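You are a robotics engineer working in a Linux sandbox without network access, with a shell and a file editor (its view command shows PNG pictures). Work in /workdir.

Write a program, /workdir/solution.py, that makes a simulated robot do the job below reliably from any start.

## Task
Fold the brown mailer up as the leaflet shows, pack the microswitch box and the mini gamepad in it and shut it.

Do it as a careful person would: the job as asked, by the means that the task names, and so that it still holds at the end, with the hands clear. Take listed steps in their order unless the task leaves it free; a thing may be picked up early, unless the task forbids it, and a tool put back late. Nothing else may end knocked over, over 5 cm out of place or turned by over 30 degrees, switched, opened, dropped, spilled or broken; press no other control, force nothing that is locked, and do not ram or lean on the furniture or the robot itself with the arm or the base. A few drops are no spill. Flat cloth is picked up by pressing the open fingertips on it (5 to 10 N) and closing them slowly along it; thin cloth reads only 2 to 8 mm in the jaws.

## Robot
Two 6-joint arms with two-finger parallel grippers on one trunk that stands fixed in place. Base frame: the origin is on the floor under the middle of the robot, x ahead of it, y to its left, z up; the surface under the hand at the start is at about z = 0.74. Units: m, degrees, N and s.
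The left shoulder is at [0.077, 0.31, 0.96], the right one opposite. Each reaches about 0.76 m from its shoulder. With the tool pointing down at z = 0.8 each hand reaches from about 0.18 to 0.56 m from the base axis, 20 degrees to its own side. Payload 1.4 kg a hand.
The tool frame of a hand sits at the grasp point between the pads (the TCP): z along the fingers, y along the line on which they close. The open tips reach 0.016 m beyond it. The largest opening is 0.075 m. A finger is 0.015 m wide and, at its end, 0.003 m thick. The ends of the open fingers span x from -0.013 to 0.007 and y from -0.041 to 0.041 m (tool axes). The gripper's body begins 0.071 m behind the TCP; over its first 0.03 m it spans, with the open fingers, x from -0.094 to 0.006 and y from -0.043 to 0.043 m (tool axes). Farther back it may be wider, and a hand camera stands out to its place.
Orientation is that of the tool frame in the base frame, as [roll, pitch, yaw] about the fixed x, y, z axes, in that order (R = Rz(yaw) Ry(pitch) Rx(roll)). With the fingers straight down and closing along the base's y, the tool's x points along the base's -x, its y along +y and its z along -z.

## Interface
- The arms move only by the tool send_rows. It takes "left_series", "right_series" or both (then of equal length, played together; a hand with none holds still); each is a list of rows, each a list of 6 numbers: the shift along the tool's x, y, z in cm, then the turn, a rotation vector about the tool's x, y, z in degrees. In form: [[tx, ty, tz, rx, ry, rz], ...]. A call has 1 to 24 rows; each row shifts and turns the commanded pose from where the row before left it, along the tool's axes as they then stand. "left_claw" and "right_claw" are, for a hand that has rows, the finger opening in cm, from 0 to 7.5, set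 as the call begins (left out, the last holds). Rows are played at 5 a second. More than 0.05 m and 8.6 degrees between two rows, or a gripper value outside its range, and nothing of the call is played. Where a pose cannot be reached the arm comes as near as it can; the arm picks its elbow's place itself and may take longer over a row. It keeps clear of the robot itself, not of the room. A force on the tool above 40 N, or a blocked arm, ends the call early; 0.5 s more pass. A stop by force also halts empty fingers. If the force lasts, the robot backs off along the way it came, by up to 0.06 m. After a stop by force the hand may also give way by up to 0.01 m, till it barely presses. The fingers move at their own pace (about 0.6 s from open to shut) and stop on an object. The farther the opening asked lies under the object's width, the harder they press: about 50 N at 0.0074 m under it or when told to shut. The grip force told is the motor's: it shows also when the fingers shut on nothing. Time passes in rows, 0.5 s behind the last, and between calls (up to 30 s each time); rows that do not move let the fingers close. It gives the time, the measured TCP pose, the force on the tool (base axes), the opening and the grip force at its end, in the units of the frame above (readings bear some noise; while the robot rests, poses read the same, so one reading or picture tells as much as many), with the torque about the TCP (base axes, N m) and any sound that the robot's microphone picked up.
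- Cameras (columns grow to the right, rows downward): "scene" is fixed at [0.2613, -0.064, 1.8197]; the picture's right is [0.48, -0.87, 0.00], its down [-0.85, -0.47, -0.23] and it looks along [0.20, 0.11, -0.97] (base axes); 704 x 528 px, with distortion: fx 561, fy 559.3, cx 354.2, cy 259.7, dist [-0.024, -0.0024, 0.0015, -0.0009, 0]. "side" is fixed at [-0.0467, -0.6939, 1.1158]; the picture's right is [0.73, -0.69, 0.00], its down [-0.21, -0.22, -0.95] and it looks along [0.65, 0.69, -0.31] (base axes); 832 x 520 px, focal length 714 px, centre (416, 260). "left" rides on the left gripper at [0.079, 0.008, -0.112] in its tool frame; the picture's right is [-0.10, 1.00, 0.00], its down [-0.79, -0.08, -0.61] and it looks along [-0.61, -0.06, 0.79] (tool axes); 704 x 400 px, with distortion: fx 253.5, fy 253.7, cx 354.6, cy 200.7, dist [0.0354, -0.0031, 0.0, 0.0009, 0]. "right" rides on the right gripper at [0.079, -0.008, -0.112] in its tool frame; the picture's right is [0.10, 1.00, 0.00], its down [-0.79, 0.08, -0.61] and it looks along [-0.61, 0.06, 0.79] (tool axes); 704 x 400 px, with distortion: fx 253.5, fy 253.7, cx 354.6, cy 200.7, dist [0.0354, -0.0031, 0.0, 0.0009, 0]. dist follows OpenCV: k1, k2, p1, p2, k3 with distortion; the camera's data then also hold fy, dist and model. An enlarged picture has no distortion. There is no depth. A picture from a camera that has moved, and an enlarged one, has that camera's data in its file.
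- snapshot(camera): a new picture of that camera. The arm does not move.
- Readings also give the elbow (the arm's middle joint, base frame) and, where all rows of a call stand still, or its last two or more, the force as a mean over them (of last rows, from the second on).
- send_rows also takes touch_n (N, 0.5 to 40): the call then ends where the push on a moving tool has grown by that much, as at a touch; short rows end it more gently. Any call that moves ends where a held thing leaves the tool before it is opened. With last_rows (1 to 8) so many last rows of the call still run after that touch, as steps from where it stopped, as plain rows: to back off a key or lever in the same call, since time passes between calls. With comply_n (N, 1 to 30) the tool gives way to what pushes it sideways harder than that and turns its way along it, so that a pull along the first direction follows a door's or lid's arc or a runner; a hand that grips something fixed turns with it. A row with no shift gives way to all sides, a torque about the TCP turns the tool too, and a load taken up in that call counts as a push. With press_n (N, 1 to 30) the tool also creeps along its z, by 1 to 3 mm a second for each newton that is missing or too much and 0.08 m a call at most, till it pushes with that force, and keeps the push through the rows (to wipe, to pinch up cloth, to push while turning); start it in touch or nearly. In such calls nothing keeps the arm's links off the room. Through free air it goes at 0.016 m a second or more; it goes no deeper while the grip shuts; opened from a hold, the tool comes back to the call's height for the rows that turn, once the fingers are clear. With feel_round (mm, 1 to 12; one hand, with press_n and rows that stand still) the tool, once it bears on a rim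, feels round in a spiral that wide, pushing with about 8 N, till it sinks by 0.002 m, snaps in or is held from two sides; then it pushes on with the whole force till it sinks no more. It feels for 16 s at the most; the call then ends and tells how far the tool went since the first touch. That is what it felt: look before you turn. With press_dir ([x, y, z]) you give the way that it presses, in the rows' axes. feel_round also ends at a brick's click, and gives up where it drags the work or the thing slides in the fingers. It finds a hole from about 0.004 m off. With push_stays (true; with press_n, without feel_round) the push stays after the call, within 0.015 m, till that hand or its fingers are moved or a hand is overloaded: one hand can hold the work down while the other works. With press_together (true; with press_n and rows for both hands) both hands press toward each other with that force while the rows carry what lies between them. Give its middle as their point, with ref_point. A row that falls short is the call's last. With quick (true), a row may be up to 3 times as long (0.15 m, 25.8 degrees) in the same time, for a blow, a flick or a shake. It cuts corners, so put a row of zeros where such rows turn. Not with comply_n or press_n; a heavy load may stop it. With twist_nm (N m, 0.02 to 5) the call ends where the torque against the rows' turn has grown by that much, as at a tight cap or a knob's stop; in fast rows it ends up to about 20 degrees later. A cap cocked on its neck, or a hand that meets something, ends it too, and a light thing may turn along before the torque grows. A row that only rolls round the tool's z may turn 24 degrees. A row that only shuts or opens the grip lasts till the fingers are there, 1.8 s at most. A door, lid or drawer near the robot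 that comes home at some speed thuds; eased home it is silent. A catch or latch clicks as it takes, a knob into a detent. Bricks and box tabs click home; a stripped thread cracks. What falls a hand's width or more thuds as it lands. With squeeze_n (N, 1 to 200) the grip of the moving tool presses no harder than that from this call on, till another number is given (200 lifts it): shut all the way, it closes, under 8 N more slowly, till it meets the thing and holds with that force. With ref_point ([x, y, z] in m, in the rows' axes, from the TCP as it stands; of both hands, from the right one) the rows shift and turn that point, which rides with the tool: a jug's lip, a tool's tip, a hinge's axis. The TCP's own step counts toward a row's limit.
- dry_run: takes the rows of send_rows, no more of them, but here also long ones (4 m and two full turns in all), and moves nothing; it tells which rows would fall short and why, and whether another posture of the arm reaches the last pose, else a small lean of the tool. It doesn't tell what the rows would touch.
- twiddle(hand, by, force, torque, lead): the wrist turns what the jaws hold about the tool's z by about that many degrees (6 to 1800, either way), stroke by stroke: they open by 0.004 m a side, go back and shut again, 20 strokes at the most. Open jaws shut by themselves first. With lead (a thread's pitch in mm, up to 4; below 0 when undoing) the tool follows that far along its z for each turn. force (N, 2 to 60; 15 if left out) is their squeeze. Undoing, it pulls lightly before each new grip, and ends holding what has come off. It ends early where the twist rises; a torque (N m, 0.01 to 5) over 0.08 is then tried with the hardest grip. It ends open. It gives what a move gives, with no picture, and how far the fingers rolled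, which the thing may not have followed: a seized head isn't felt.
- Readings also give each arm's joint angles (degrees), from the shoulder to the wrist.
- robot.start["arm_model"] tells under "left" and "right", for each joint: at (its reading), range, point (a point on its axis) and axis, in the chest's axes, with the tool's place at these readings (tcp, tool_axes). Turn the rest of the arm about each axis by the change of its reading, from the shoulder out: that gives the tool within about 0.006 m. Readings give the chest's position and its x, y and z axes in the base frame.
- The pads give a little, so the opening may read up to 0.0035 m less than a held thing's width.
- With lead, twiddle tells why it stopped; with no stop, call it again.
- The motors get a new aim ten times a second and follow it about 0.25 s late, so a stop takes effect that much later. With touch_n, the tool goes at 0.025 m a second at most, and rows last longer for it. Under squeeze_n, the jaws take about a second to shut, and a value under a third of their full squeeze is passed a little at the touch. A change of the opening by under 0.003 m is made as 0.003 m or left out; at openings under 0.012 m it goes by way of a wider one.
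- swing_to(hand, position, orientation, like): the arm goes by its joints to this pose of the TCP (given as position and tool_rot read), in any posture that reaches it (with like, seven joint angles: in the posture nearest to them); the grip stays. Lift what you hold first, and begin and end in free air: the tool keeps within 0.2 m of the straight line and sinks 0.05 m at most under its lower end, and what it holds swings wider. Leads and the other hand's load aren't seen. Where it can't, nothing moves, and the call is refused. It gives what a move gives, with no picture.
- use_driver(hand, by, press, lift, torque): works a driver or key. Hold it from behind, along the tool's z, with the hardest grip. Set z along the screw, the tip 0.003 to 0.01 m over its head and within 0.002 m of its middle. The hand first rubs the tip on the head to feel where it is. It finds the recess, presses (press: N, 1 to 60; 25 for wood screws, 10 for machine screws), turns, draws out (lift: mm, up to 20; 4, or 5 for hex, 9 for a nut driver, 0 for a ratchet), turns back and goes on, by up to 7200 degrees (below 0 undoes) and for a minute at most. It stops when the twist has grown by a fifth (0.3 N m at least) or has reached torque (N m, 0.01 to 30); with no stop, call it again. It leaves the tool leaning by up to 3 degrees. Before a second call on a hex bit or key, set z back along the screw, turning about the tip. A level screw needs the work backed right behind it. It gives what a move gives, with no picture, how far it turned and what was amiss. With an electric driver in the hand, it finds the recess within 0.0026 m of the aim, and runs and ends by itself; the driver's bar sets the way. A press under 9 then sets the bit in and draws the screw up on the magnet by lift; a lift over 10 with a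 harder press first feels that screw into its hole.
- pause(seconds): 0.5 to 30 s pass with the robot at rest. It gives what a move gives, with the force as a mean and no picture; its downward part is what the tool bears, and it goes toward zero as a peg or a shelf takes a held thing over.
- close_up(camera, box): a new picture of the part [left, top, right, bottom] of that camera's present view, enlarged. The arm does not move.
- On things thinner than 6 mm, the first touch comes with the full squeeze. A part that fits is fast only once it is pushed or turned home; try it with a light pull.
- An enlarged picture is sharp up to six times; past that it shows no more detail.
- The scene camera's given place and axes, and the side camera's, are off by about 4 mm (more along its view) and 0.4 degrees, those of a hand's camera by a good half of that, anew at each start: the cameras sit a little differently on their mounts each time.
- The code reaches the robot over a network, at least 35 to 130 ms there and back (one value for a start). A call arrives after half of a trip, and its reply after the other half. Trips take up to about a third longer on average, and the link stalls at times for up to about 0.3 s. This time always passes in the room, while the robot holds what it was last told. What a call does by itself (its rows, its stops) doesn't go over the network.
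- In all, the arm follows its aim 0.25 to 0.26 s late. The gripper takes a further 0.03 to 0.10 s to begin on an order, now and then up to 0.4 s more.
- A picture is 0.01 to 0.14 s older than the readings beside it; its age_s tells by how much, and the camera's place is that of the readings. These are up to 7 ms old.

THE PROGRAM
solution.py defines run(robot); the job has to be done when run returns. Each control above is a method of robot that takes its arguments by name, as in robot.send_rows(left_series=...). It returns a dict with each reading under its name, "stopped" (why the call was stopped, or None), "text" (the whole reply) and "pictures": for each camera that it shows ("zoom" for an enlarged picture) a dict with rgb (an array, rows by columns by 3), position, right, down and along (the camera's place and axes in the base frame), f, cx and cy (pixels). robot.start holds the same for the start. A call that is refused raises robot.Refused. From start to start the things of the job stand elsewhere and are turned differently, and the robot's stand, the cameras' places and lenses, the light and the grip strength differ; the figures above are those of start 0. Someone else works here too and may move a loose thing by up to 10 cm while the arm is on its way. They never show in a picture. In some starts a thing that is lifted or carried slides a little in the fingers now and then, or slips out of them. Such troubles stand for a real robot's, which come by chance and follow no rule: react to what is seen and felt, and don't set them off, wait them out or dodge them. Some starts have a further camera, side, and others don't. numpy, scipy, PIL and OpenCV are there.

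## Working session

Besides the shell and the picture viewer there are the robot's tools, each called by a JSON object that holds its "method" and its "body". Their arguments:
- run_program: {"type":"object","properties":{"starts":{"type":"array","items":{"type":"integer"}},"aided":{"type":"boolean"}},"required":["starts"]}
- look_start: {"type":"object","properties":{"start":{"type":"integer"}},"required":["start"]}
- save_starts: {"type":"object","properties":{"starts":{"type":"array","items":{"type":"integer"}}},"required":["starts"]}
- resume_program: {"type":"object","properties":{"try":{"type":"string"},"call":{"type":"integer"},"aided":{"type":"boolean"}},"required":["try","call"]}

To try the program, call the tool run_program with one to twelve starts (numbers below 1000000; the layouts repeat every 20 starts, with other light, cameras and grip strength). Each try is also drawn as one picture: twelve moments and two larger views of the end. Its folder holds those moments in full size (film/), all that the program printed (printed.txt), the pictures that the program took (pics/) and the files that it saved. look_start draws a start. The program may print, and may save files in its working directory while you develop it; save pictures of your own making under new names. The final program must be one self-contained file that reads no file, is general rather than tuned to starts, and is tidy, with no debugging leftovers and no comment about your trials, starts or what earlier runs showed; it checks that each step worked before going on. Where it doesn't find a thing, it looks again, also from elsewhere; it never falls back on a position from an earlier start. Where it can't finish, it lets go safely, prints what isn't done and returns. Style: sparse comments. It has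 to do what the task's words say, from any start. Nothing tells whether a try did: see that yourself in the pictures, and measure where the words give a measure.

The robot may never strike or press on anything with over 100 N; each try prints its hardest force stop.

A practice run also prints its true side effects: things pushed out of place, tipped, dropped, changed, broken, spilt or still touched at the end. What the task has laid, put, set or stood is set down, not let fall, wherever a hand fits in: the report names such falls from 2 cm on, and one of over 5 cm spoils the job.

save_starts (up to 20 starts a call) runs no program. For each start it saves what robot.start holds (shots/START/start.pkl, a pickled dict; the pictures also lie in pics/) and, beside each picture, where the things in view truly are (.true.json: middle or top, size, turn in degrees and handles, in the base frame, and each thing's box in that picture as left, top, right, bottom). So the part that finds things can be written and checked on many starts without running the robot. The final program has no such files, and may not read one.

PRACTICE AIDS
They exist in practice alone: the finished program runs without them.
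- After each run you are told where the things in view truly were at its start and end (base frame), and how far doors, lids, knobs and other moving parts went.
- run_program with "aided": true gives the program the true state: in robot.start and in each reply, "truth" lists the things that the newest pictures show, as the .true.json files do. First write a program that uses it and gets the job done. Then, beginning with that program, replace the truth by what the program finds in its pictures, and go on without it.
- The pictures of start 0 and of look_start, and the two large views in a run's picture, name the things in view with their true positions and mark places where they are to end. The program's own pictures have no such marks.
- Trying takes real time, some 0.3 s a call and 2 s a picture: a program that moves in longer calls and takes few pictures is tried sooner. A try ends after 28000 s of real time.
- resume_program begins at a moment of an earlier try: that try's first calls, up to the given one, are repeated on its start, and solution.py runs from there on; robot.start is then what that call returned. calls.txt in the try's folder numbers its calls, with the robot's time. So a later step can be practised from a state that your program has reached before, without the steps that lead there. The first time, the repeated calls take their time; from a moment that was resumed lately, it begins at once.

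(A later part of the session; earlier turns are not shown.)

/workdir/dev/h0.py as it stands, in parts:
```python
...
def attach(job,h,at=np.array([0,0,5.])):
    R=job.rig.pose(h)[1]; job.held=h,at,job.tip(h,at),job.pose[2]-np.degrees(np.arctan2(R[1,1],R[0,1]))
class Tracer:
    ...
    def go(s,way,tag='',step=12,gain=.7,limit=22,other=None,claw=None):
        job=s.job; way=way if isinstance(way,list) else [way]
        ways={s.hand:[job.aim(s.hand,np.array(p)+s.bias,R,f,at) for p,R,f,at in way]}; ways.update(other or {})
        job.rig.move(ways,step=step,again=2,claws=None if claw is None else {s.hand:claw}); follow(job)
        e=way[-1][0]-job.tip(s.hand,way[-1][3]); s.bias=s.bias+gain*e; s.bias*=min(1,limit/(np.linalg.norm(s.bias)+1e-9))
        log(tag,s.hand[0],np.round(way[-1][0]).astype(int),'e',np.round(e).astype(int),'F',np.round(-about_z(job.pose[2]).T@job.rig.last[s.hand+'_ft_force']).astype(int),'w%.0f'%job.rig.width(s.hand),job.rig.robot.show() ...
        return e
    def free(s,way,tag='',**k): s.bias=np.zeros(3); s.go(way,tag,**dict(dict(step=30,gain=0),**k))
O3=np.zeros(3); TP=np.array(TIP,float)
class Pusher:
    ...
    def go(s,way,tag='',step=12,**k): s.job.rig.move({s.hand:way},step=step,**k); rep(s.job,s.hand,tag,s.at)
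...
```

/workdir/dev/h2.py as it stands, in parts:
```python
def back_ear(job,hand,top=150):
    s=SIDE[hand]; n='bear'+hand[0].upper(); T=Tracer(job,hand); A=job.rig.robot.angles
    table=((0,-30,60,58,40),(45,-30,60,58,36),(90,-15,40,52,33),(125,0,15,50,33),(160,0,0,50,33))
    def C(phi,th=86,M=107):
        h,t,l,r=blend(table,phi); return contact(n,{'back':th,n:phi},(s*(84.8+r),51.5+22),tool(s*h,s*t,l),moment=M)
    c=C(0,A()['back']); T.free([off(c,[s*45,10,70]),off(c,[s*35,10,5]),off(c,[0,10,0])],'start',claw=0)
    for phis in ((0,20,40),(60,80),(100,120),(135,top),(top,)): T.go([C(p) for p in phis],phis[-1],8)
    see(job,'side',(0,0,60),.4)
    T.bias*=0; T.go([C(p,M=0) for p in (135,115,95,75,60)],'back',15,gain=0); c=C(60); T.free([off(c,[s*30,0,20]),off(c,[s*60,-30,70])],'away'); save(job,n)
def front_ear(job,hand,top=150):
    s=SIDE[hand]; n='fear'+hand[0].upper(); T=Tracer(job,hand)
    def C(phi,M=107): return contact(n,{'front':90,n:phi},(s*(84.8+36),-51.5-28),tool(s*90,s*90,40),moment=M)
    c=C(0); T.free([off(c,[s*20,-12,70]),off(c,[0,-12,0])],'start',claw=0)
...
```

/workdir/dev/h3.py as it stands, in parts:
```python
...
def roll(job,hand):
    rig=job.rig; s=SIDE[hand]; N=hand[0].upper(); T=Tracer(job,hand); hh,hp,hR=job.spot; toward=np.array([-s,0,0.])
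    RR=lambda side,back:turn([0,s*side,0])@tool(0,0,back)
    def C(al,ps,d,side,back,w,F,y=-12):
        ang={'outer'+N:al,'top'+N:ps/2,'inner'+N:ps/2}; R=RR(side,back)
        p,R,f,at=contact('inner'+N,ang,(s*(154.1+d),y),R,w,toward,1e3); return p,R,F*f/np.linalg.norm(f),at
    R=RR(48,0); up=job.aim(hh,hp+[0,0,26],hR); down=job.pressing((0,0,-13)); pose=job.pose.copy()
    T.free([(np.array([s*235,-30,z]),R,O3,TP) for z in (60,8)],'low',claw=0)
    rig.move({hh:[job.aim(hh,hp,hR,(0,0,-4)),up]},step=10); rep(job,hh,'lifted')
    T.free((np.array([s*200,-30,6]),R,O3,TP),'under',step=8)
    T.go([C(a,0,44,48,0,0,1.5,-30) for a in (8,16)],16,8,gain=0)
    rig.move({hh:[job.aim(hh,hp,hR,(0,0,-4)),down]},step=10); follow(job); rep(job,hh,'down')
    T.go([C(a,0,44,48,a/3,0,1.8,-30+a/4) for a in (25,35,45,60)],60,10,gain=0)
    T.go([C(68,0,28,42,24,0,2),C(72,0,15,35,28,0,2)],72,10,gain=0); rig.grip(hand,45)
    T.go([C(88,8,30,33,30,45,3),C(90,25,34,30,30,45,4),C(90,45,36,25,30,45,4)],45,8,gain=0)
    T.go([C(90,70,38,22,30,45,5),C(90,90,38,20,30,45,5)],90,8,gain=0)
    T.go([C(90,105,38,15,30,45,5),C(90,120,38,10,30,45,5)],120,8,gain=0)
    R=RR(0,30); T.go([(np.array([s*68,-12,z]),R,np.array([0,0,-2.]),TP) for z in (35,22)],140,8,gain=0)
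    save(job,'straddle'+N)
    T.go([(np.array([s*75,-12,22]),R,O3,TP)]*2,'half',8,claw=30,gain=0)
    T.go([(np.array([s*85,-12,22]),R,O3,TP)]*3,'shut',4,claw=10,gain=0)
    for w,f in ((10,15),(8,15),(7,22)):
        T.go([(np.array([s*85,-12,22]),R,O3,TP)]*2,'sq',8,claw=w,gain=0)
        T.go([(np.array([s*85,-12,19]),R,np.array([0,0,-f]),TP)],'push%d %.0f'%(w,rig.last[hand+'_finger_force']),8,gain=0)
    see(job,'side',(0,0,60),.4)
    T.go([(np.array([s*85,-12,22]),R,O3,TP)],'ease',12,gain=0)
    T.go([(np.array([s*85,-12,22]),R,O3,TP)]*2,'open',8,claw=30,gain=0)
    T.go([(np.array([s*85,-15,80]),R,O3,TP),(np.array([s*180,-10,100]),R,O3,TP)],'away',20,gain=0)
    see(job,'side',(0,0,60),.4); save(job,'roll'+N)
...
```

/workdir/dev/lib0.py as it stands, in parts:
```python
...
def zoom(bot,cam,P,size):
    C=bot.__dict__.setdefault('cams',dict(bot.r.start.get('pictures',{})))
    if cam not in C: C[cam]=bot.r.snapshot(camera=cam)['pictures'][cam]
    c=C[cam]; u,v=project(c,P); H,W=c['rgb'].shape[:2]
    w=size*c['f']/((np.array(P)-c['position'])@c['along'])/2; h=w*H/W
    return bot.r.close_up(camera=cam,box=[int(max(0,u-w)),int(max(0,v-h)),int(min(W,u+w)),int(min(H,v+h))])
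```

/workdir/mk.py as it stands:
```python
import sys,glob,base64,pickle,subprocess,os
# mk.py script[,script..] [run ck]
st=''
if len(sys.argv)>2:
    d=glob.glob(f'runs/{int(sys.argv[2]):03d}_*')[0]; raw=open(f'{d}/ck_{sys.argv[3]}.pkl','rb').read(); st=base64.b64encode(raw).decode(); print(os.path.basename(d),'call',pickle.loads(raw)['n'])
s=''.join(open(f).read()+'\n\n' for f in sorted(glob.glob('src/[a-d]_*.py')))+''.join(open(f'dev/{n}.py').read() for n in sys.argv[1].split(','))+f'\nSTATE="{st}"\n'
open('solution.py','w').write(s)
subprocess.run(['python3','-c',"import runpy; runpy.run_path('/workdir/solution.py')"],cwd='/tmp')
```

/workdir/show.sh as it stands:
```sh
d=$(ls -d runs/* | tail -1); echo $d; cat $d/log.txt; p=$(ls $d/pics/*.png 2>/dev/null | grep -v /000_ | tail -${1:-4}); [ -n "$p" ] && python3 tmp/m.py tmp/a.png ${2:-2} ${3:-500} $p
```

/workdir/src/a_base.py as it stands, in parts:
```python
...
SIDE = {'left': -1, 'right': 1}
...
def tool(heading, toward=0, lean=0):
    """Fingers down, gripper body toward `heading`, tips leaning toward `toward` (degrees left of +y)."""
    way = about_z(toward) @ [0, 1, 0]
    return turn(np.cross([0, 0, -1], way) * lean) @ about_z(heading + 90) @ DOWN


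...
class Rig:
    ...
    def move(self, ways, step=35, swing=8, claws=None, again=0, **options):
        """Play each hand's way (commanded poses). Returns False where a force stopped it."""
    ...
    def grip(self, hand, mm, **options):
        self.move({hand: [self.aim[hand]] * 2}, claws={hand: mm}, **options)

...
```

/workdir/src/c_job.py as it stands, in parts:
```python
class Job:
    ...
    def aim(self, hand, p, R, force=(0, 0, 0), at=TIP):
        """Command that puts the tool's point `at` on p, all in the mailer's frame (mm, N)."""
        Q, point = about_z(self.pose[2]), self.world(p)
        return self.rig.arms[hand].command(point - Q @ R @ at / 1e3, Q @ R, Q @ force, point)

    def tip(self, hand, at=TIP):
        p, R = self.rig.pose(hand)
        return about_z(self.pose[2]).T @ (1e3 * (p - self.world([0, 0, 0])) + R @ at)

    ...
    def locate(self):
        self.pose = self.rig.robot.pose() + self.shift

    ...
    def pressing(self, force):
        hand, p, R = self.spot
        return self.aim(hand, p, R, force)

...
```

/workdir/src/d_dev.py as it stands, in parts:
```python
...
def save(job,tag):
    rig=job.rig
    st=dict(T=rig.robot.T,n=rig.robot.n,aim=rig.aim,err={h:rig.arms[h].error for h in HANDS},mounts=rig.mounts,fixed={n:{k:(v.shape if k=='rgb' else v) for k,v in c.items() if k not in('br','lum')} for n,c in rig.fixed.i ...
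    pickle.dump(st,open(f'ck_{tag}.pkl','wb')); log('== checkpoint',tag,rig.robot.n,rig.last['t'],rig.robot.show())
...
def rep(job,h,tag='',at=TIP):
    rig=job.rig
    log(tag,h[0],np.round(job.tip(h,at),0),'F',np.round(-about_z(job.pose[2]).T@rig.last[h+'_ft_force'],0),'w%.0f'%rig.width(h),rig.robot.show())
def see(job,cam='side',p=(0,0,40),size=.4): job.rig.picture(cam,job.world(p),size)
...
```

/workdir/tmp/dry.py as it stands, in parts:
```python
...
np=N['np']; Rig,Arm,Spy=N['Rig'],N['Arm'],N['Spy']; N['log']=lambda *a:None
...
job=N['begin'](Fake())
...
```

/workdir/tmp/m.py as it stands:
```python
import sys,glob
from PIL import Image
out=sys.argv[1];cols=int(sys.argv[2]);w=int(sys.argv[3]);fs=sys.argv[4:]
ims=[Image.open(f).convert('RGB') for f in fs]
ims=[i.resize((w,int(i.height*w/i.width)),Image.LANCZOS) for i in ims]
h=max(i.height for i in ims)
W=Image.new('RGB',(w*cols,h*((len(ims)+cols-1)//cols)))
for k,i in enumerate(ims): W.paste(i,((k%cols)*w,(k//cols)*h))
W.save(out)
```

{"method": "resume_program", "body": {"try": "041_start7", "call": 80, "aided": true}}

```text
start 7: the program ran to its end; ended at 268 s after 33 calls; force stops 0; side effects: mailer front is still touched; picture: runs/045_start7/film.png
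truly, at the start (base frame, m): brown mailer middle [0.412, -0.028, 0.741], turned -83.0 degrees; microswitch box middle [0.514, -0.332, 0.748], turned -22.0 degrees; brown mailer inside top [0.416, -0.027, 0.743], turned -83.0 degrees; mini gamepad middle [0.439, 0.347, 0.748], turned -146.0 degrees; brown mailer right front ear middle [0.347, -0.145, 0.741], turned to -0.0 degrees (shut 90.0, open 0.0); brown mailer front wall middle [0.332, -0.038, 0.741], turned to 0.0 degrees (shut 90.0, open 0.0); brown mailer right outer wall middle [0.428, -0.145, 0.741], turned to -0.0 degrees (shut 90.0, open 0.0); brown mailer right wall top middle [0.432, -0.177, 0.741], turned to -0.0 degrees (shut 90.0, open 0.0); brown mailer right inner wall middle [0.436, -0.209, 0.741], turned to -0.0 degrees (shut 90.0, open 0.0); brown mailer left front ear middle [0.32, 0.069, 0.741], turned to -0.0 degrees (shut 90.0, open 0.0); brown mailer right back ear middle [0.505, -0.124, 0.741], turned to 0.0 degrees (shut 90.0, open 0.0); brown mailer back wall middle [0.493, -0.017, 0.741], turned to -0.0 degrees (shut 90.0, open 0.0); brown mailer left outer wall middle [0.397, 0.089, 0.741], turned to -0.0 degrees (shut 90.0, open 0.0); brown mailer left wall top middle [0.393, 0.122, 0.741], turned to -0.0 degrees (shut 90.0, open 0.0); brown mailer left back ear middle [0.477, 0.089, 0.741], turned to 0.0 degrees (shut 90.0, open 0.0); brown mailer right lid wing middle [0.584, -0.105, 0.741], turned to 0.0 degrees (shut 90.0, open 0.0)
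truly, at the end (base frame, m): brown mailer middle [0.408, -0.003, 0.743], turned -92.0 degrees; microswitch box middle [0.514, -0.332, 0.748], turned -22.0 degrees; brown mailer inside top [0.412, -0.003, 0.744], turned -92.0 degrees; mini gamepad middle [0.439, 0.347, 0.748], turned -146.0 degrees; brown mailer front wall middle [0.356, 0.0, 0.772], turned to 88.0 degrees (shut 90.0, open 0.0); brown mailer left front ear middle [0.36, 0.107, 0.77], turned to 0.0 degrees (shut 90.0, open 0.0); brown mailer right wall top middle [0.403, -0.127, 0.793], turned to 34.2 degrees (shut 90.0, open 0.0); brown mailer right inner wall middle [0.405, -0.101, 0.807], turned to 71.8 degrees (shut 90.0, open 0.0); brown mailer left outer wall middle [0.413, 0.115, 0.742], turned to 0.4 degrees (shut 90.0, open 0.0); brown mailer right outer wall middle [0.404, -0.109, 0.767], turned to 51.8 degrees (shut 90.0, open 0.0); brown mailer right lid wing middle [0.476, -0.103, 0.85], turned to 0.1 degrees (shut 90.0, open 0.0); brown mailer left wall top middle [0.414, 0.148, 0.742], turned to 0.0 degrees (shut 90.0, open 0.0); brown mailer back wall middle [0.465, -0.005, 0.771], turned to 79.3 degrees (shut 90.0, open 0.0); brown mailer right front ear middle [0.375, -0.088, 0.772], turned to 84.8 degrees (shut 90.0, open 0.0); brown mailer left back ear middle [0.469, 0.102, 0.769], turned to 0.0 degrees (shut 90.0, open 0.0); brown mailer right back ear middle [0.44, -0.093, 0.775], turned to 78.2 degrees (shut 90.0, open 0.0)
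truly, parts that move: brown mailer right front ear turns from 90 (shut) to 0 (open) degrees: -0 at the start, -0 to 90.1 on the way, 84.8 at the end; brown mailer front wall turns from 90 (shut) to 0 (open) degrees: 0 at the start, 0 to 89.2 on the way, 88 at the end; brown mailer right outer wall turns from 90 (shut) to 0 (open) degrees: -0 at the start, -0 to 90.5 on the way, 51.8 at the end; brown mailer right wall top turns from 90 (shut) to 0 (open) degrees: -0 at the start, -0 to 64.9 on the way, 34.2 at the end; brown mailer right inner wall turns from 90 (shut) to 0 (open) degrees: -0 at the start, -0 to 124.2 on the way, 71.8 at the end; brown mailer left front ear turns from 90 (shut) to 0 (open) degrees: -0 at the start, -0 to -0 on the way, 0 at the end; brown mailer right back ear turns from 90 (shut) to 0 (open) degrees: 0 at the start, 0 to 95.3 on the way, 78.2 at the end; brown mailer back wall turns from 90 (shut) to 0 (open) degrees: -0 at the start, -0 to 92.8 on the way, 79.3 at the end
```

```bash
cd /workdir; sh show.sh 2 2 600 | cut -c1-170
```

```text
runs/045_start7
start r [ 63 156 180] e [-3  0 -4] F [  1 -12  -2] w0 back=65 bearR=78 fearR=83 front=88 | 0.402 -0.001 -92
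96 r [ 58  31 210] e [-1  0  2] F [ 1 -8 -1] w0 back=93 fearR=83 front=88 lid=5 | 0.402 -0.001 -92
rel r [ 62 117 199] e [ 1  1 -2] F [-1  5  1] w0 back=82 fearR=83 front=88 lid=1 | 0.402 -0.001 -92
away r [192  37 234] e [ 0 -1  2] F [ 0 -4 -1] w0 back=82 bearR=78 fearR=83 front=88 lid=1 | 0.402 -0.001 -92
== checkpoint raised 86 215.4 back=82 bearR=78 fearR=83 front=88 lid=1 | 0.402 -0.001 -92
low r [235 -30   8] e [-1  2 -1] F [ 3  3 -4] w0 back=82 fearR=83 front=88 lid=1 | 0.402 -0.001 -92
lifted l [-36. -48.  55.] F [-0. -1.  1.] w2 back=78 fearR=83 front=74 | 0.404 -0.003 -92 tilt 14
under r [200 -30   6] e [-3  8  3] F [-3 -1  1] w0 back=78 bearR=78 fearR=83 front=74 | 0.404 -0.002 -92 tilt 14
16 r [209  -7  35] e [-4  2  0] F [-3 -2  2] w0 back=78 bearR=78 fearR=83 front=74 innerR=3 outerR=5 topR=3 | 0.406 0.000 -92 tilt 14
down l [-36. -51.  29.] F [  0.   1. -12.] w2 back=77 bearR=78 fearR=83 front=89 innerR=5 outerR=9 topR=6 | 0.407 0.002 -91
60 r [144 -21  95] e [3 5 0] F [-1 -4  0] w0 back=77 bearR=78 fearR=86 front=89 innerR=7 outerR=55 topR=8 | 0.407 0.002 -91
72 r [127 -39 117] e [ 3 -1 -3] F [-1 -2  0] w0 back=75 bearR=83 fearR=88 front=89 innerR=4 outerR=72 topR=5 | 0.407 0.002 -91
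45 r [ 61 -17  94] e [-5  3  4] F [-4  2  3] w45 back=75 bearR=90 fearR=90 front=89 innerR=12 outerR=90 topR=28 | 0.407 0.002 -91
90 r [ 44 -17  67] e [-8  3  7] F [-1  0 -5] w45 back=76 bearR=95 fearR=90 front=89 innerR=35 outerR=90 topR=64 | 0.407 0.002 -91
120 r [ 47 -17  45] e [-12   2   4] F [-1  1 -4] w45 back=76 bearR=95 fearR=90 front=89 innerR=73 outerR=90 topR=65 | 0.407 0.002 -91
140 r [ 68 -12  22] e [ 1  2 -1] F [-1  1 -1] w45 back=76 bearR=89 fearR=89 front=89 innerR=77 outerR=88 topR=64 | 0.407 0.002 -91
== checkpoint straddleR 98 240.1 back=76 bearR=89 fearR=89 front=89 innerR=77 outerR=88 topR=64 | 0.407 0.002 -91
half r [ 75 -12  22] e [-2  2  1] F [ 2 -1 -1] w28 back=76 bearR=90 fearR=89 front=89 innerR=100 outerR=89 topR=58 | 0.407 0.002 -92
   >> stopped in row 4 (right hand): the held thing left the tool; the commanded pose is now the measured one
shut r [ 85 -12  22] e [2 4 1] F [ 6 -4  0] w10 back=76 bearR=90 fearR=90 front=89 innerR=123 outerR=90 topR=54 | 0.409 0.002 -92
   >> stopped in row 2 (right hand): the held thing left the tool; the commanded pose is now the measured one
sq r [ 85 -12  22] e [3 4 1] F [2 0 1] w11 back=77 bearR=90 fearR=90 front=89 innerR=122 outerR=90 topR=54 | 0.409 0.002 -92
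push10 9 r [ 85 -12  19] e [5 4 1] F [  0  -2 -13] w11 back=78 bearR=90 fearR=90 front=89 innerR=122 outerR=90 topR=55 | 0.409 0.002 -92
sq r [ 85 -12  22] e [1 7 7] F [ 2 -2  1] w9 back=78 bearR=90 fearR=90 front=89 innerR=122 outerR=90 topR=58 | 0.409 0.000 -92
push8 20 r [ 85 -12  19] e [3 5 4] F [  1   1 -12] w9 back=79 bearR=90 fearR=90 front=89 innerR=121 outerR=90 topR=59 | 0.408 0.000 -92
sq r [ 85 -12  22] e [0 6 7] F [0 0 0] w9 back=79 bearR=90 fearR=90 front=89 innerR=120 outerR=90 topR=59 | 0.408 0.000 -92
push7 20 r [ 85 -12  19] e [4 6 5] F [  0   1 -18] w9 back=79 bearR=90 fearR=90 front=89 innerR=120 outerR=90 topR=60 | 0.408 0.000 -92
ease r [ 85 -12  22] e [-1  6  7] F [-2  3  0] w9 back=79 bearR=90 fearR=90 front=89 innerR=119 outerR=90 topR=60 | 0.407 -0.001 -92
open r [ 85 -12  22] e [2 5 4] F [1 0 0] w30 back=80 bearR=89 fearR=89 front=88 innerR=112 outerR=90 topR=52 | 0.408 -0.001 -92
away r [180 -10 100] e [2 0 1] F [ 5 -6  0] w30 back=79 bearR=78 fearR=85 front=88 innerR=72 outerR=52 topR=34 | 0.408 -0.003 -92 tilt 1
== checkpoint rollR 113 267.4 back=79 bearR=78 fearR=85 front=88 innerR=72 outerR=52 topR=34 | 0.408 -0.003 -92 tilt 1
== checkpoint end 113 267.4 back=79 bearR=78 fearR=85 front=88 innerR=72 outerR=52 topR=34 | 0.408 -0.003 -92 tilt 1
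```

View /workdir/tmp/a.png

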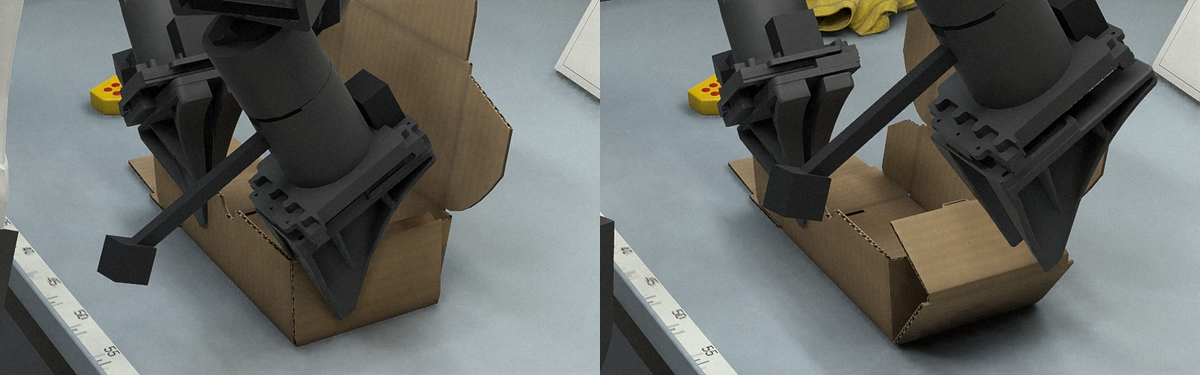

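```bash
cd /workdir
python3 - <<'E'
from PIL import Image
import glob
a=Image.open('start0/pics/000_left.png').crop((200,150,520,400)).resize((640,500),Image.LANCZOS)
f=sorted(glob.glob('runs/045_start7/pics/*zoom.png'))[-1]; b=Image.open(f); print(b.size)
w,h=b.size; b=b.crop((int(.15*w),0,int(.5*w),int(.7*h))); b=b.resize((int(b.width*500/b.height),500),Image.LANCZOS)
import numpy as np
o=Image.new('RGB',(640+b.width,500)); o.paste(a,(0,0)); o.paste(b,(640,0))
o=Image.fromarray((255*(np.array(o)/255.)**.55).astype('u1')); o.save('tmp/a.png')
E
```

```text
(832, 520)
```

View /workdir/tmp/a.png

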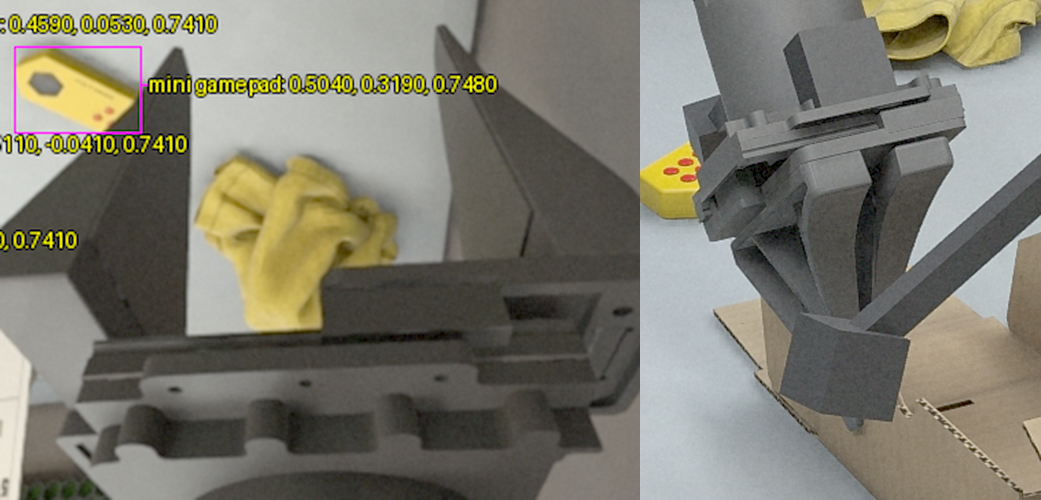

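```bash
cd /workdir; cat > dev/h4.py <<'E'
def ear_pinch(job,hand,lean=32,y=13):
    rig=job.rig; s=SIDE[hand]; T=Tracer(job,hand); R=tool(0,0,lean); P=lambda z,f=0,dy=0:(np.array([s*84.8,y+dy,z]),R,np.array([0,0,-f]),TP)
    T.free([P(90,0,-30),P(50,0,-15),P(19)],'over',claw=45); T.go(P(19),'fix')
    rig.grip(hand,0,squeeze_n=8); rig.grip(hand,0); rep(job,hand,'light %.0f'%rig.last[hand+'_finger_force'])
    for z,f in ((15,10),(11,16)): T.go(P(z,f,-3),'drag',6,gain=0)
    rig.grip(hand,0,squeeze_n=200); rig.grip(hand,0); rep(job,hand,'firm %.0f'%rig.last[hand+'_finger_force'])
    see(job,'side',(0,0,60),.4)
    oh,op,oR=job.spot; rig.move({oh:job.aim(oh,op,oR)},step=12); rig.grip(oh,30); rig.move({oh:[job.aim(oh,op+d,oR) for d in ([s*-20,0,45],[s*-120,-20,70])]},step=20)
    job.held=None; job.locate(); rep(job,hand,'alone'); job.spot=hand,job.tip(hand),R; attach(job,hand)
    see(job,'side',(0,0,60),.4); save(job,'pinch')
def script(job): ear_pinch(job,'right')
E
python3 mk.py h0,h2,h3,h4 45 raised;  python3 tmp/dry.py back=82
```

```text
045_start7 call 86
dry ok
```

{"method": "resume_program", "body": {"try": "045_start7", "call": 86, "aided": true}}

```text
start 7: the program ran to its end; ended at 236 s after 13 calls; force stops 0; side effects: mailer right front ear is still touched; mailer right back ear is still touched; picture: runs/046_start7/film.png
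truly, at the start (base frame, m): brown mailer middle [0.412, -0.028, 0.741], turned -83.0 degrees; microswitch box middle [0.514, -0.332, 0.748], turned -22.0 degrees; brown mailer inside top [0.416, -0.027, 0.743], turned -83.0 degrees; mini gamepad middle [0.439, 0.347, 0.748], turned -146.0 degrees; brown mailer right front ear middle [0.347, -0.145, 0.741], turned to -0.0 degrees (shut 90.0, open 0.0); brown mailer front wall middle [0.332, -0.038, 0.741], turned to 0.0 degrees (shut 90.0, open 0.0); brown mailer right outer wall middle [0.428, -0.145, 0.741], turned to -0.0 degrees (shut 90.0, open 0.0); brown mailer right wall top middle [0.432, -0.177, 0.741], turned to -0.0 degrees (shut 90.0, open 0.0); brown mailer right inner wall middle [0.436, -0.209, 0.741], turned to -0.0 degrees (shut 90.0, open 0.0); brown mailer left front ear middle [0.32, 0.069, 0.741], turned to -0.0 degrees (shut 90.0, open 0.0); brown mailer right back ear middle [0.505, -0.124, 0.741], turned to 0.0 degrees (shut 90.0, open 0.0); brown mailer back wall middle [0.493, -0.017, 0.741], turned to -0.0 degrees (shut 90.0, open 0.0); brown mailer left outer wall middle [0.397, 0.089, 0.741], turned to -0.0 degrees (shut 90.0, open 0.0); brown mailer left wall top middle [0.393, 0.122, 0.741], turned to -0.0 degrees (shut 90.0, open 0.0); brown mailer left back ear middle [0.477, 0.089, 0.741], turned to 0.0 degrees (shut 90.0, open 0.0); brown mailer right lid wing middle [0.584, -0.105, 0.741], turned to 0.0 degrees (shut 90.0, open 0.0)
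truly, at the end (base frame, m): brown mailer middle [0.402, -0.001, 0.741], turned -92.0 degrees; microswitch box middle [0.514, -0.332, 0.748], turned -22.0 degrees; brown mailer inside top [0.406, -0.001, 0.743], turned -92.0 degrees; mini gamepad middle [0.439, 0.347, 0.748], turned -146.0 degrees; brown mailer right front ear middle [0.369, -0.084, 0.77], turned to 90.7 degrees (shut 90.0, open 0.0); brown mailer right back ear middle [0.43, -0.086, 0.771], turned to 90.6 degrees (shut 90.0, open 0.0); brown mailer right outer wall middle [0.397, -0.118, 0.742], turned to 0.5 degrees (shut 90.0, open 0.0); brown mailer right wall top middle [0.396, -0.151, 0.742], turned to -0.0 degrees (shut 90.0, open 0.0); brown mailer front wall middle [0.35, 0.002, 0.771], turned to 88.6 degrees (shut 90.0, open 0.0); brown mailer back wall middle [0.456, -0.003, 0.771], turned to 86.1 degrees (shut 90.0, open 0.0); brown mailer right lid wing middle [0.456, -0.101, 0.85], turned to 0.1 degrees (shut 90.0, open 0.0); brown mailer left front ear middle [0.355, 0.109, 0.77], turned to 0.0 degrees (shut 90.0, open 0.0); brown mailer right inner wall middle [0.395, -0.183, 0.742], turned to -0.0 degrees (shut 90.0, open 0.0); brown mailer left inner wall middle [0.41, 0.182, 0.742], turned to -0.0 degrees (shut 90.0, open 0.0); brown mailer left wall top middle [0.409, 0.15, 0.742], turned to 0.0 degrees (shut 90.0, open 0.0); brown mailer lid middle [0.46, -0.003, 0.85], turned to 1.3 degrees (shut 90.0, open 0.0)
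truly, parts that move: brown mailer right front ear turns from 90 (shut) to 0 (open) degrees: -0 at the start, -0 to 90.9 on the way, 90.7 at the end; brown mailer front wall turns from 90 (shut) to 0 (open) degrees: 0 at the start, 0 to 89.2 on the way, 88.6 at the end; brown mailer right outer wall turns from 90 (shut) to 0 (open) degrees: -0 at the start, -0 to 0.5 on the way, 0.5 at the end; brown mailer right wall top turns from 90 (shut) to 0 (open) degrees: -0 at the start, -0 to -0 on the way, -0 at the end; brown mailer right inner wall turns from 90 (shut) to 0 (open) degrees: -0 at the start, -0 to -0 on the way, -0 at the end; brown mailer left front ear turns from 90 (shut) to 0 (open) degrees: -0 at the start, -0 to -0 on the way, 0 at the end; brown mailer right back ear turns from 90 (shut) to 0 (open) degrees: 0 at the start, 0 to 90.8 on the way, 90.6 at the end; brown mailer back wall turns from 90 (shut) to 0 (open) degrees: -0 at the start, -0 to 92.8 on the way, 86.1 at the end
```

```bash
cd /workdir; sh show.sh 2 2 600 | cut -c1-170
```

```text
runs/046_start7
over r [85 13 19] e [-2  3 -1] F [-1  2  0] w46 back=82 bearR=78 fearR=83 front=88 | 0.402 -0.001 -92
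fix r [85 13 19] e [-2  2 -1] F [-1  2 -1] w46 back=82 bearR=78 fearR=83 front=88 | 0.402 -0.001 -92
light 23 r [86. 11. 20.] F [-1.  2. -1.] w2 back=81 bearR=90 fearR=90 front=88 | 0.402 -0.001 -92
drag r [85 10 15] e [ 1 -2 -4] F [ -3   5 -12] w2 back=82 bearR=90 fearR=90 front=88 | 0.402 -0.001 -92
drag r [85 10 11] e [ 2 -1 -6] F [  0   4 -21] w2 back=85 bearR=91 fearR=91 front=88 | 0.402 -0.001 -92
firm 23 r [83. 11. 17.] F [ -2.   4. -19.] w2 back=85 bearR=91 fearR=91 front=88 | 0.402 -0.001 -92
alone r [82.  9. 16.] F [ -1.   4. -19.] w2 back=86 bearR=91 fearR=91 front=89 lid=1 | 0.402 -0.001 -92
== checkpoint pinch 99 236.1 back=86 bearR=91 fearR=91 front=89 lid=1 | 0.402 -0.001 -92
== checkpoint end 99 236.1 back=86 bearR=91 fearR=91 front=89 lid=1 | 0.402 -0.001 -92
```

View /workdir/tmp/a.png

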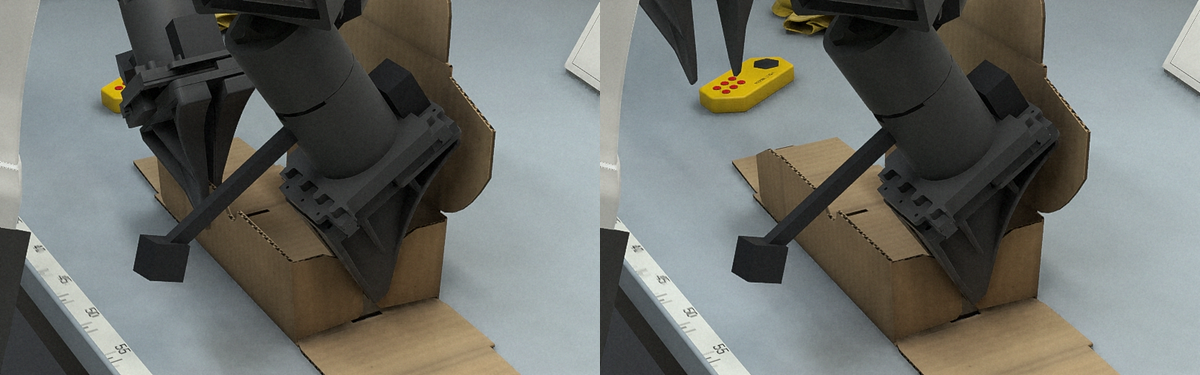

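```bash
cd /workdir
python3 - <<'E'
s=open('dev/h2.py').read()
s=s.replace("th=86,M=107","th=88,M=45").replace("def C(phi,M=107)","def C(phi,M=45)").replace("phis[-1],8)","phis[-1],8,gain=.3)").replace("    see(job,'side',(0,0,60),.4)\n","").replace(" see(job,'side',(0,0,60),.4);","")
s=s.replace("(135,top),(top,))","(135,top))").replace("top=150","top=156")
open('dev/h2.py','w').write(s)
s=open('dev/h3.py').read()
s=s.replace("job.pressing((0,0,-13)); pose","job.pressing((0,0,-16)); pose")
a=s.index("    T.go([(np.array([s*85,-12,22]),R,O3,TP)]*3,'shut'"); b=s.index("    see(job,'side',(0,0,60),.4)\n    T.go([(np.array([s*85,-12,22]),R,O3,TP)],'ease'")
s=s[:a]+"""    T.go([(np.array([s*85,-12,22]),R,O3,TP)]*3,'shut',4,claw=8,gain=0)
    for f in (15,22): T.go([(np.array([s*85,-12,19]),R,np.array([0,0,-f]),TP)],'push %.0f'%(rig.last[hand+'_finger_force']),8,gain=0)
"""+s[b:]
s=s.replace("see(job,'side',(0,0,60),.4)","see(job,'scene',(0,0,60),.4)")
open('dev/h3.py','w').write(s)
E
echo "def script(job): back_ear(job,'left'); front_ear(job,'left'); roll(job,'left')" > dev/s.py; python3 mk.py h0,h2,h3,h4,s 46 pinch;  python3 tmp/dry.py back=86
```

```text
046_start7 call 99
600/574/510 left cam chest 3
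600/574/209 left cam chest 1
600/575/510 left cam chest 0
600/576/510 left cam chest 2
600/577/510 left cam chest 3
600/578/510 left cam chest 3
600/578/510 point 0 arms 16 j5-j5
600/580/510 left cam chest 3
600/580/510 point 0 arms -0 j5-j5
600/581/510 left cam chest 3
600/581/510 point 0 arms 8 j5-j5
600/582/510 left cam chest 3
600/582/510 point 0 arms 13 j5-j5
600/584/510 left cam chest 3
600/584/510 point 0 arms 13 j5-j5
600/585/510 left cam chest 3
600/585/510 point 0 arms 13 j5-j5
600/586/510 left cam chest 1
600/586/510 point 0 arms 18 j5-j5
dry ok
```

{"method": "resume_program", "body": {"try": "046_start7", "call": 99, "aided": true}}

```text
start 7: the program ran to its end; ended at 308 s after 35 calls; force stops 0; side effects: mailer right front ear is still touched; mailer right back ear is still touched; mailer lid is still touched; picture: runs/047_start7/film.png
truly, at the start (base frame, m): brown mailer middle [0.412, -0.028, 0.741], turned -83.0 degrees; microswitch box middle [0.514, -0.332, 0.748], turned -22.0 degrees; brown mailer inside top [0.416, -0.027, 0.743], turned -83.0 degrees; mini gamepad middle [0.439, 0.347, 0.748], turned -146.0 degrees; brown mailer right front ear middle [0.347, -0.145, 0.741], turned to -0.0 degrees (shut 90.0, open 0.0); brown mailer front wall middle [0.332, -0.038, 0.741], turned to 0.0 degrees (shut 90.0, open 0.0); brown mailer right outer wall middle [0.428, -0.145, 0.741], turned to -0.0 degrees (shut 90.0, open 0.0); brown mailer right wall top middle [0.432, -0.177, 0.741], turned to -0.0 degrees (shut 90.0, open 0.0); brown mailer right inner wall middle [0.436, -0.209, 0.741], turned to -0.0 degrees (shut 90.0, open 0.0); brown mailer left front ear middle [0.32, 0.069, 0.741], turned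 to -0.0 degrees (shut 90.0, open 0.0); brown mailer right back ear middle [0.505, -0.124, 0.741], turned to 0.0 degrees (shut 90.0, open 0.0); brown mailer back wall middle [0.493, -0.017, 0.741], turned to -0.0 degrees (shut 90.0, open 0.0); brown mailer left outer wall middle [0.397, 0.089, 0.741], turned to -0.0 degrees (shut 90.0, open 0.0); brown mailer left wall top middle [0.393, 0.122, 0.741], turned to -0.0 degrees (shut 90.0, open 0.0); brown mailer left back ear middle [0.477, 0.089, 0.741], turned to 0.0 degrees (shut 90.0, open 0.0); brown mailer right lid wing middle [0.584, -0.105, 0.741], turned to 0.0 degrees (shut 90.0, open 0.0)
truly, at the end (base frame, m): brown mailer middle [0.394, -0.009, 0.741], turned -93.0 degrees; microswitch box middle [0.514, -0.332, 0.748], turned -22.0 degrees; brown mailer inside top [0.398, -0.009, 0.743], turned -93.0 degrees; mini gamepad middle [0.439, 0.347, 0.748], turned -146.0 degrees; brown mailer right front ear middle [0.36, -0.092, 0.77], turned to 90.8 degrees (shut 90.0, open 0.0); brown mailer right back ear middle [0.419, -0.095, 0.77], turned to 90.8 degrees (shut 90.0, open 0.0); brown mailer right outer wall middle [0.388, -0.127, 0.742], turned to 0.8 degrees (shut 90.0, open 0.0); brown mailer right wall top middle [0.386, -0.16, 0.742], turned to -0.0 degrees (shut 90.0, open 0.0); brown mailer front wall middle [0.342, -0.006, 0.771], turned to 88.8 degrees (shut 90.0, open 0.0); brown mailer back wall middle [0.446, -0.012, 0.771], turned to 88.8 degrees (shut 90.0, open 0.0); brown mailer right lid wing middle [0.444, -0.11, 0.851], turned to 0.1 degrees (shut 90.0, open 0.0); brown mailer right inner wall middle [0.384, -0.191, 0.743], turned to -0.0 degrees (shut 90.0, open 0.0); brown mailer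 left wall top middle [0.399, 0.076, 0.801], turned to 80.0 degrees (shut 90.0, open 0.0); brown mailer left lid wing middle [0.454, 0.086, 0.851], turned to 0.2 degrees (shut 90.0, open 0.0); brown mailer left outer wall middle [0.399, 0.079, 0.771], turned to 89.6 degrees (shut 90.0, open 0.0); brown mailer left front ear middle [0.369, 0.078, 0.77], turned to 89.4 degrees (shut 90.0, open 0.0)
truly, parts that move: brown mailer right front ear turns from 90 (shut) to 0 (open) degrees: -0 at the start, -0 to 91.3 on the way, 90.8 at the end; brown mailer front wall turns from 90 (shut) to 0 (open) degrees: 0 at the start, 0 to 89 on the way, 88.8 at the end; brown mailer right outer wall turns from 90 (shut) to 0 (open) degrees: -0 at the start, -0 to 0.8 on the way, 0.8 at the end; brown mailer right wall top turns from 90 (shut) to 0 (open) degrees: -0 at the start, -0 to -0 on the way, -0 at the end; brown mailer right inner wall turns from 90 (shut) to 0 (open) degrees: -0 at the start, -0 to -0 on the way, -0 at the end; brown mailer left front ear turns from 90 (shut) to 0 (open) degrees: -0 at the start, -0 to 153.7 on the way, 89.4 at the end; brown mailer right back ear turns from 90 (shut) to 0 (open) degrees: 0 at the start, 0 to 91.1 on the way, 90.8 at the end; brown mailer back wall turns from 90 (shut) to 0 (open) degrees: -0 at the start, -0 to 88.8 on the way, 88.8 at the end
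```

```bash
cd /workdir; sh show.sh 2 2 600 | cut -c1-170
```

```text
runs/047_start7
start l [-132   65   30] e [ 0 -1 -3] F [ 2 -2 -1] w0 back=86 bearR=91 fearR=91 front=89 | 0.403 -0.001 -92
40 l [-114   30   26] e [1 1 3] F [ 0  1 -3] w0 back=86 bearL=39 bearR=91 fearR=91 front=89 | 0.402 -0.001 -92
80 l [-93  15  24] e [0 0 0] F [ 1 -2  3] w0 back=86 bearL=77 bearR=91 fearR=91 front=89 | 0.402 -0.001 -92
120 l [-71  26  29] e [ 0  0 -1] F [3 1 4] w0 back=86 bearL=118 bearR=91 fearR=91 front=89 | 0.402 -0.001 -92
156 l [-55  38  29] e [-1 -1 -4] F [ 2  3 -1] w0 back=86 bearL=161 bearR=91 fearR=91 front=89 lid=1 | 0.402 -0.001 -92
back l [-105   21   25] e [1 0 0] F [0 0 0] w0 back=86 bearL=82 bearR=91 fearR=91 front=89 | 0.402 -0.001 -92
away l [-165   -9   95] e [0 0 3] F [-2 -4  4] w0 back=86 bearR=91 fearR=91 front=89 | 0.402 -0.001 -92
== checkpoint bearL 106 253.0 back=86 bearR=91 fearR=91 front=89 | 0.402 -0.001 -92
start l [-131  -65   41] e [ 0 -1 -3] F [ 2  4 -4] w0 back=87 bearR=91 fearR=91 front=89 | 0.402 -0.001 -92
40 l [-112  -31   50] e [-2  6 -2] F [ 1  4 -2] w0 back=87 bearL=82 bearR=91 fearL=34 fearR=91 front=89 | 0.403 -0.001 -92
80 l [-93 -14  47] e [1 1 0] F [ 2  3 -1] w0 back=87 bearL=82 bearR=91 fearL=76 fearR=91 front=89 | 0.403 0.000 -93
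120 l [-68 -20  50] e [1 0 0] F [ 2 -1 -1] w0 back=87 bearL=82 bearR=91 fearL=114 fearR=91 front=89 | 0.403 0.000 -93
156 l [-49 -34  47] e [-1  0  1] F [ 0 -8  2] w0 back=87 bearL=82 bearR=91 fearL=154 fearR=91 front=89 | 0.403 0.000 -92
back l [-104  -21   47] e [-1 -1  2] F [-1 -7  3] w0 back=87 bearL=82 bearR=91 fearL=79 fearR=91 front=89 | 0.403 0.000 -92
away l [-184  -21   87] e [0 2 4] F [-1  2  3] w0 back=87 bearR=91 fearL=79 fearR=91 front=89 | 0.403 0.000 -92
== checkpoint fearL 113 267.1 back=87 bearR=91 fearL=79 fearR=91 front=89 | 0.403 0.000 -92
low l [-235  -30    8] e [ 0  3 -1] F [-1  5 -4] w0 back=87 bearR=91 fearR=91 front=89 lid=1 | 0.403 0.000 -92
lifted r [89.  4. 36.] F [0. 0. 1.] w2 back=87 bearR=90 fearR=90 front=89 lid=1 | 0.400 -0.003 -93 tilt 1
under l [-200  -30    6] e [ 8 -2  3] F [-3  5 -2] w0 back=87 bearR=90 fearL=79 fearR=90 front=89 | 0.400 -0.003 -93 tilt 1
16 l [-209   -7   35] e [ 4 -1  1] F [ 1 -2  1] w0 back=87 bearR=91 fearL=79 fearR=91 front=89 innerL=2 outerL=5 topL=3 | 0.399 -0.007 -92 tilt 2
down r [82.  9. 15.] F [  1.   2. -18.] w3 back=87 bearR=90 fearL=79 fearR=90 front=89 innerL=4 outerL=8 topL=5 | 0.393 -0.008 -93
60 l [-144  -21   95] e [-4  2 -2] F [ 2 -6  3] w0 back=88 bearR=90 fearR=90 front=88 innerL=7 outerL=54 topL=10 | 0.393 -0.009 -93
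72 l [-127  -39  117] e [-2 -2 -2] F [ 1 -5  2] w0 back=88 bearL=87 bearR=90 fearL=87 fearR=90 front=88 innerL=4 outerL=70 topL=6 | 0.394 -0.009 -93
45 l [-61 -17  94] e [4 4 5] F [ 2 -1  0] w45 back=88 bearL=90 bearR=90 fearL=90 fearR=90 front=88 innerL=12 outerL=90 topL=31 | 0.394 -0.009 -93
90 l [-44 -17  67] e [8 4 8] F [ 0 -1 -3] w45 back=88 bearL=90 bearR=90 fearL=90 fearR=90 front=88 innerL=11 outerL=90 topL=88 | 0.394 -0.009 -93
120 l [-47 -17  45] e [14  2  6] F [ 2  5 -4] w45 back=88 bearL=89 bearR=90 fearL=89 fearR=90 front=88 innerL=44 outerL=89 topL=99 | 0.394 -0.008 -93
140 l [-68 -12  22] e [-2  2 -2] F [-2 -3 -2] w45 back=88 bearL=89 bearR=90 fearL=89 fearR=90 front=88 innerL=42 outerL=88 topL=98 | 0.394 -0.008 -93
== checkpoint straddleL 125 294.4 back=88 bearL=89 bearR=90 fearL=89 fearR=90 front=88 innerL=42 outerL=88 topL=98 | 0.394 -0.008 -93
half l [-75 -12  22] e [1 1 1] F [0 0 1] w28 back=88 bearL=90 bearR=90 fearL=90 fearR=90 front=88 innerL=57 outerL=90 topL=99 | 0.394 -0.009 -93
shut l [-85 -12  22] e [0 2 0] F [-1  0 -2] w9 back=88 bearL=90 bearR=91 fearL=90 fearR=91 front=89 innerL=112 outerL=90 topL=68 | 0.394 -0.009 -93
push 19 l [-85 -12  19] e [-3  0 -4] F [  0   1 -18] w9 back=88 bearL=90 bearR=91 fearL=90 fearR=91 front=89 innerL=111 outerL=90 topL=69 | 0.394 -0.009 -93
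   >> heard: click
push 19 l [-85 -12  19] e [-1  2 -1] F [ -1   0 -21] w9 back=88 bearL=90 bearR=91 fearL=90 fearR=91 front=89 innerL=100 outerL=90 topL=80 | 0.394 -0.009 -93
ease l [-85 -12  22] e [-1  2  1] F [-4 -2  0] w9 back=89 bearL=90 bearR=91 fearL=90 fearR=91 front=89 innerL=100 outerL=90 topL=80 | 0.394 -0.009 -93
open l [-85 -12  22] e [0 1 1] F [-1  1  0] w30 back=89 bearL=89 bearR=91 fearL=89 fearR=91 front=89 innerL=99 outerL=90 topL=80 | 0.394 -0.009 -93
away l [-180  -10  100] e [0 1 2] F [-3 -3  2] w30 back=89 bearR=91 fearL=89 fearR=91 front=89 outerL=90 topL=80 | 0.394 -0.009 -93
== checkpoint rollL 134 307.9 back=89 bearR=91 fearL=89 fearR=91 front=89 outerL=90 topL=80 | 0.394 -0.009 -93
== checkpoint end 134 307.9 back=89 bearR=91 fearL=89 fearR=91 front=89 outerL=90 topL=80 | 0.394 -0.009 -93
```

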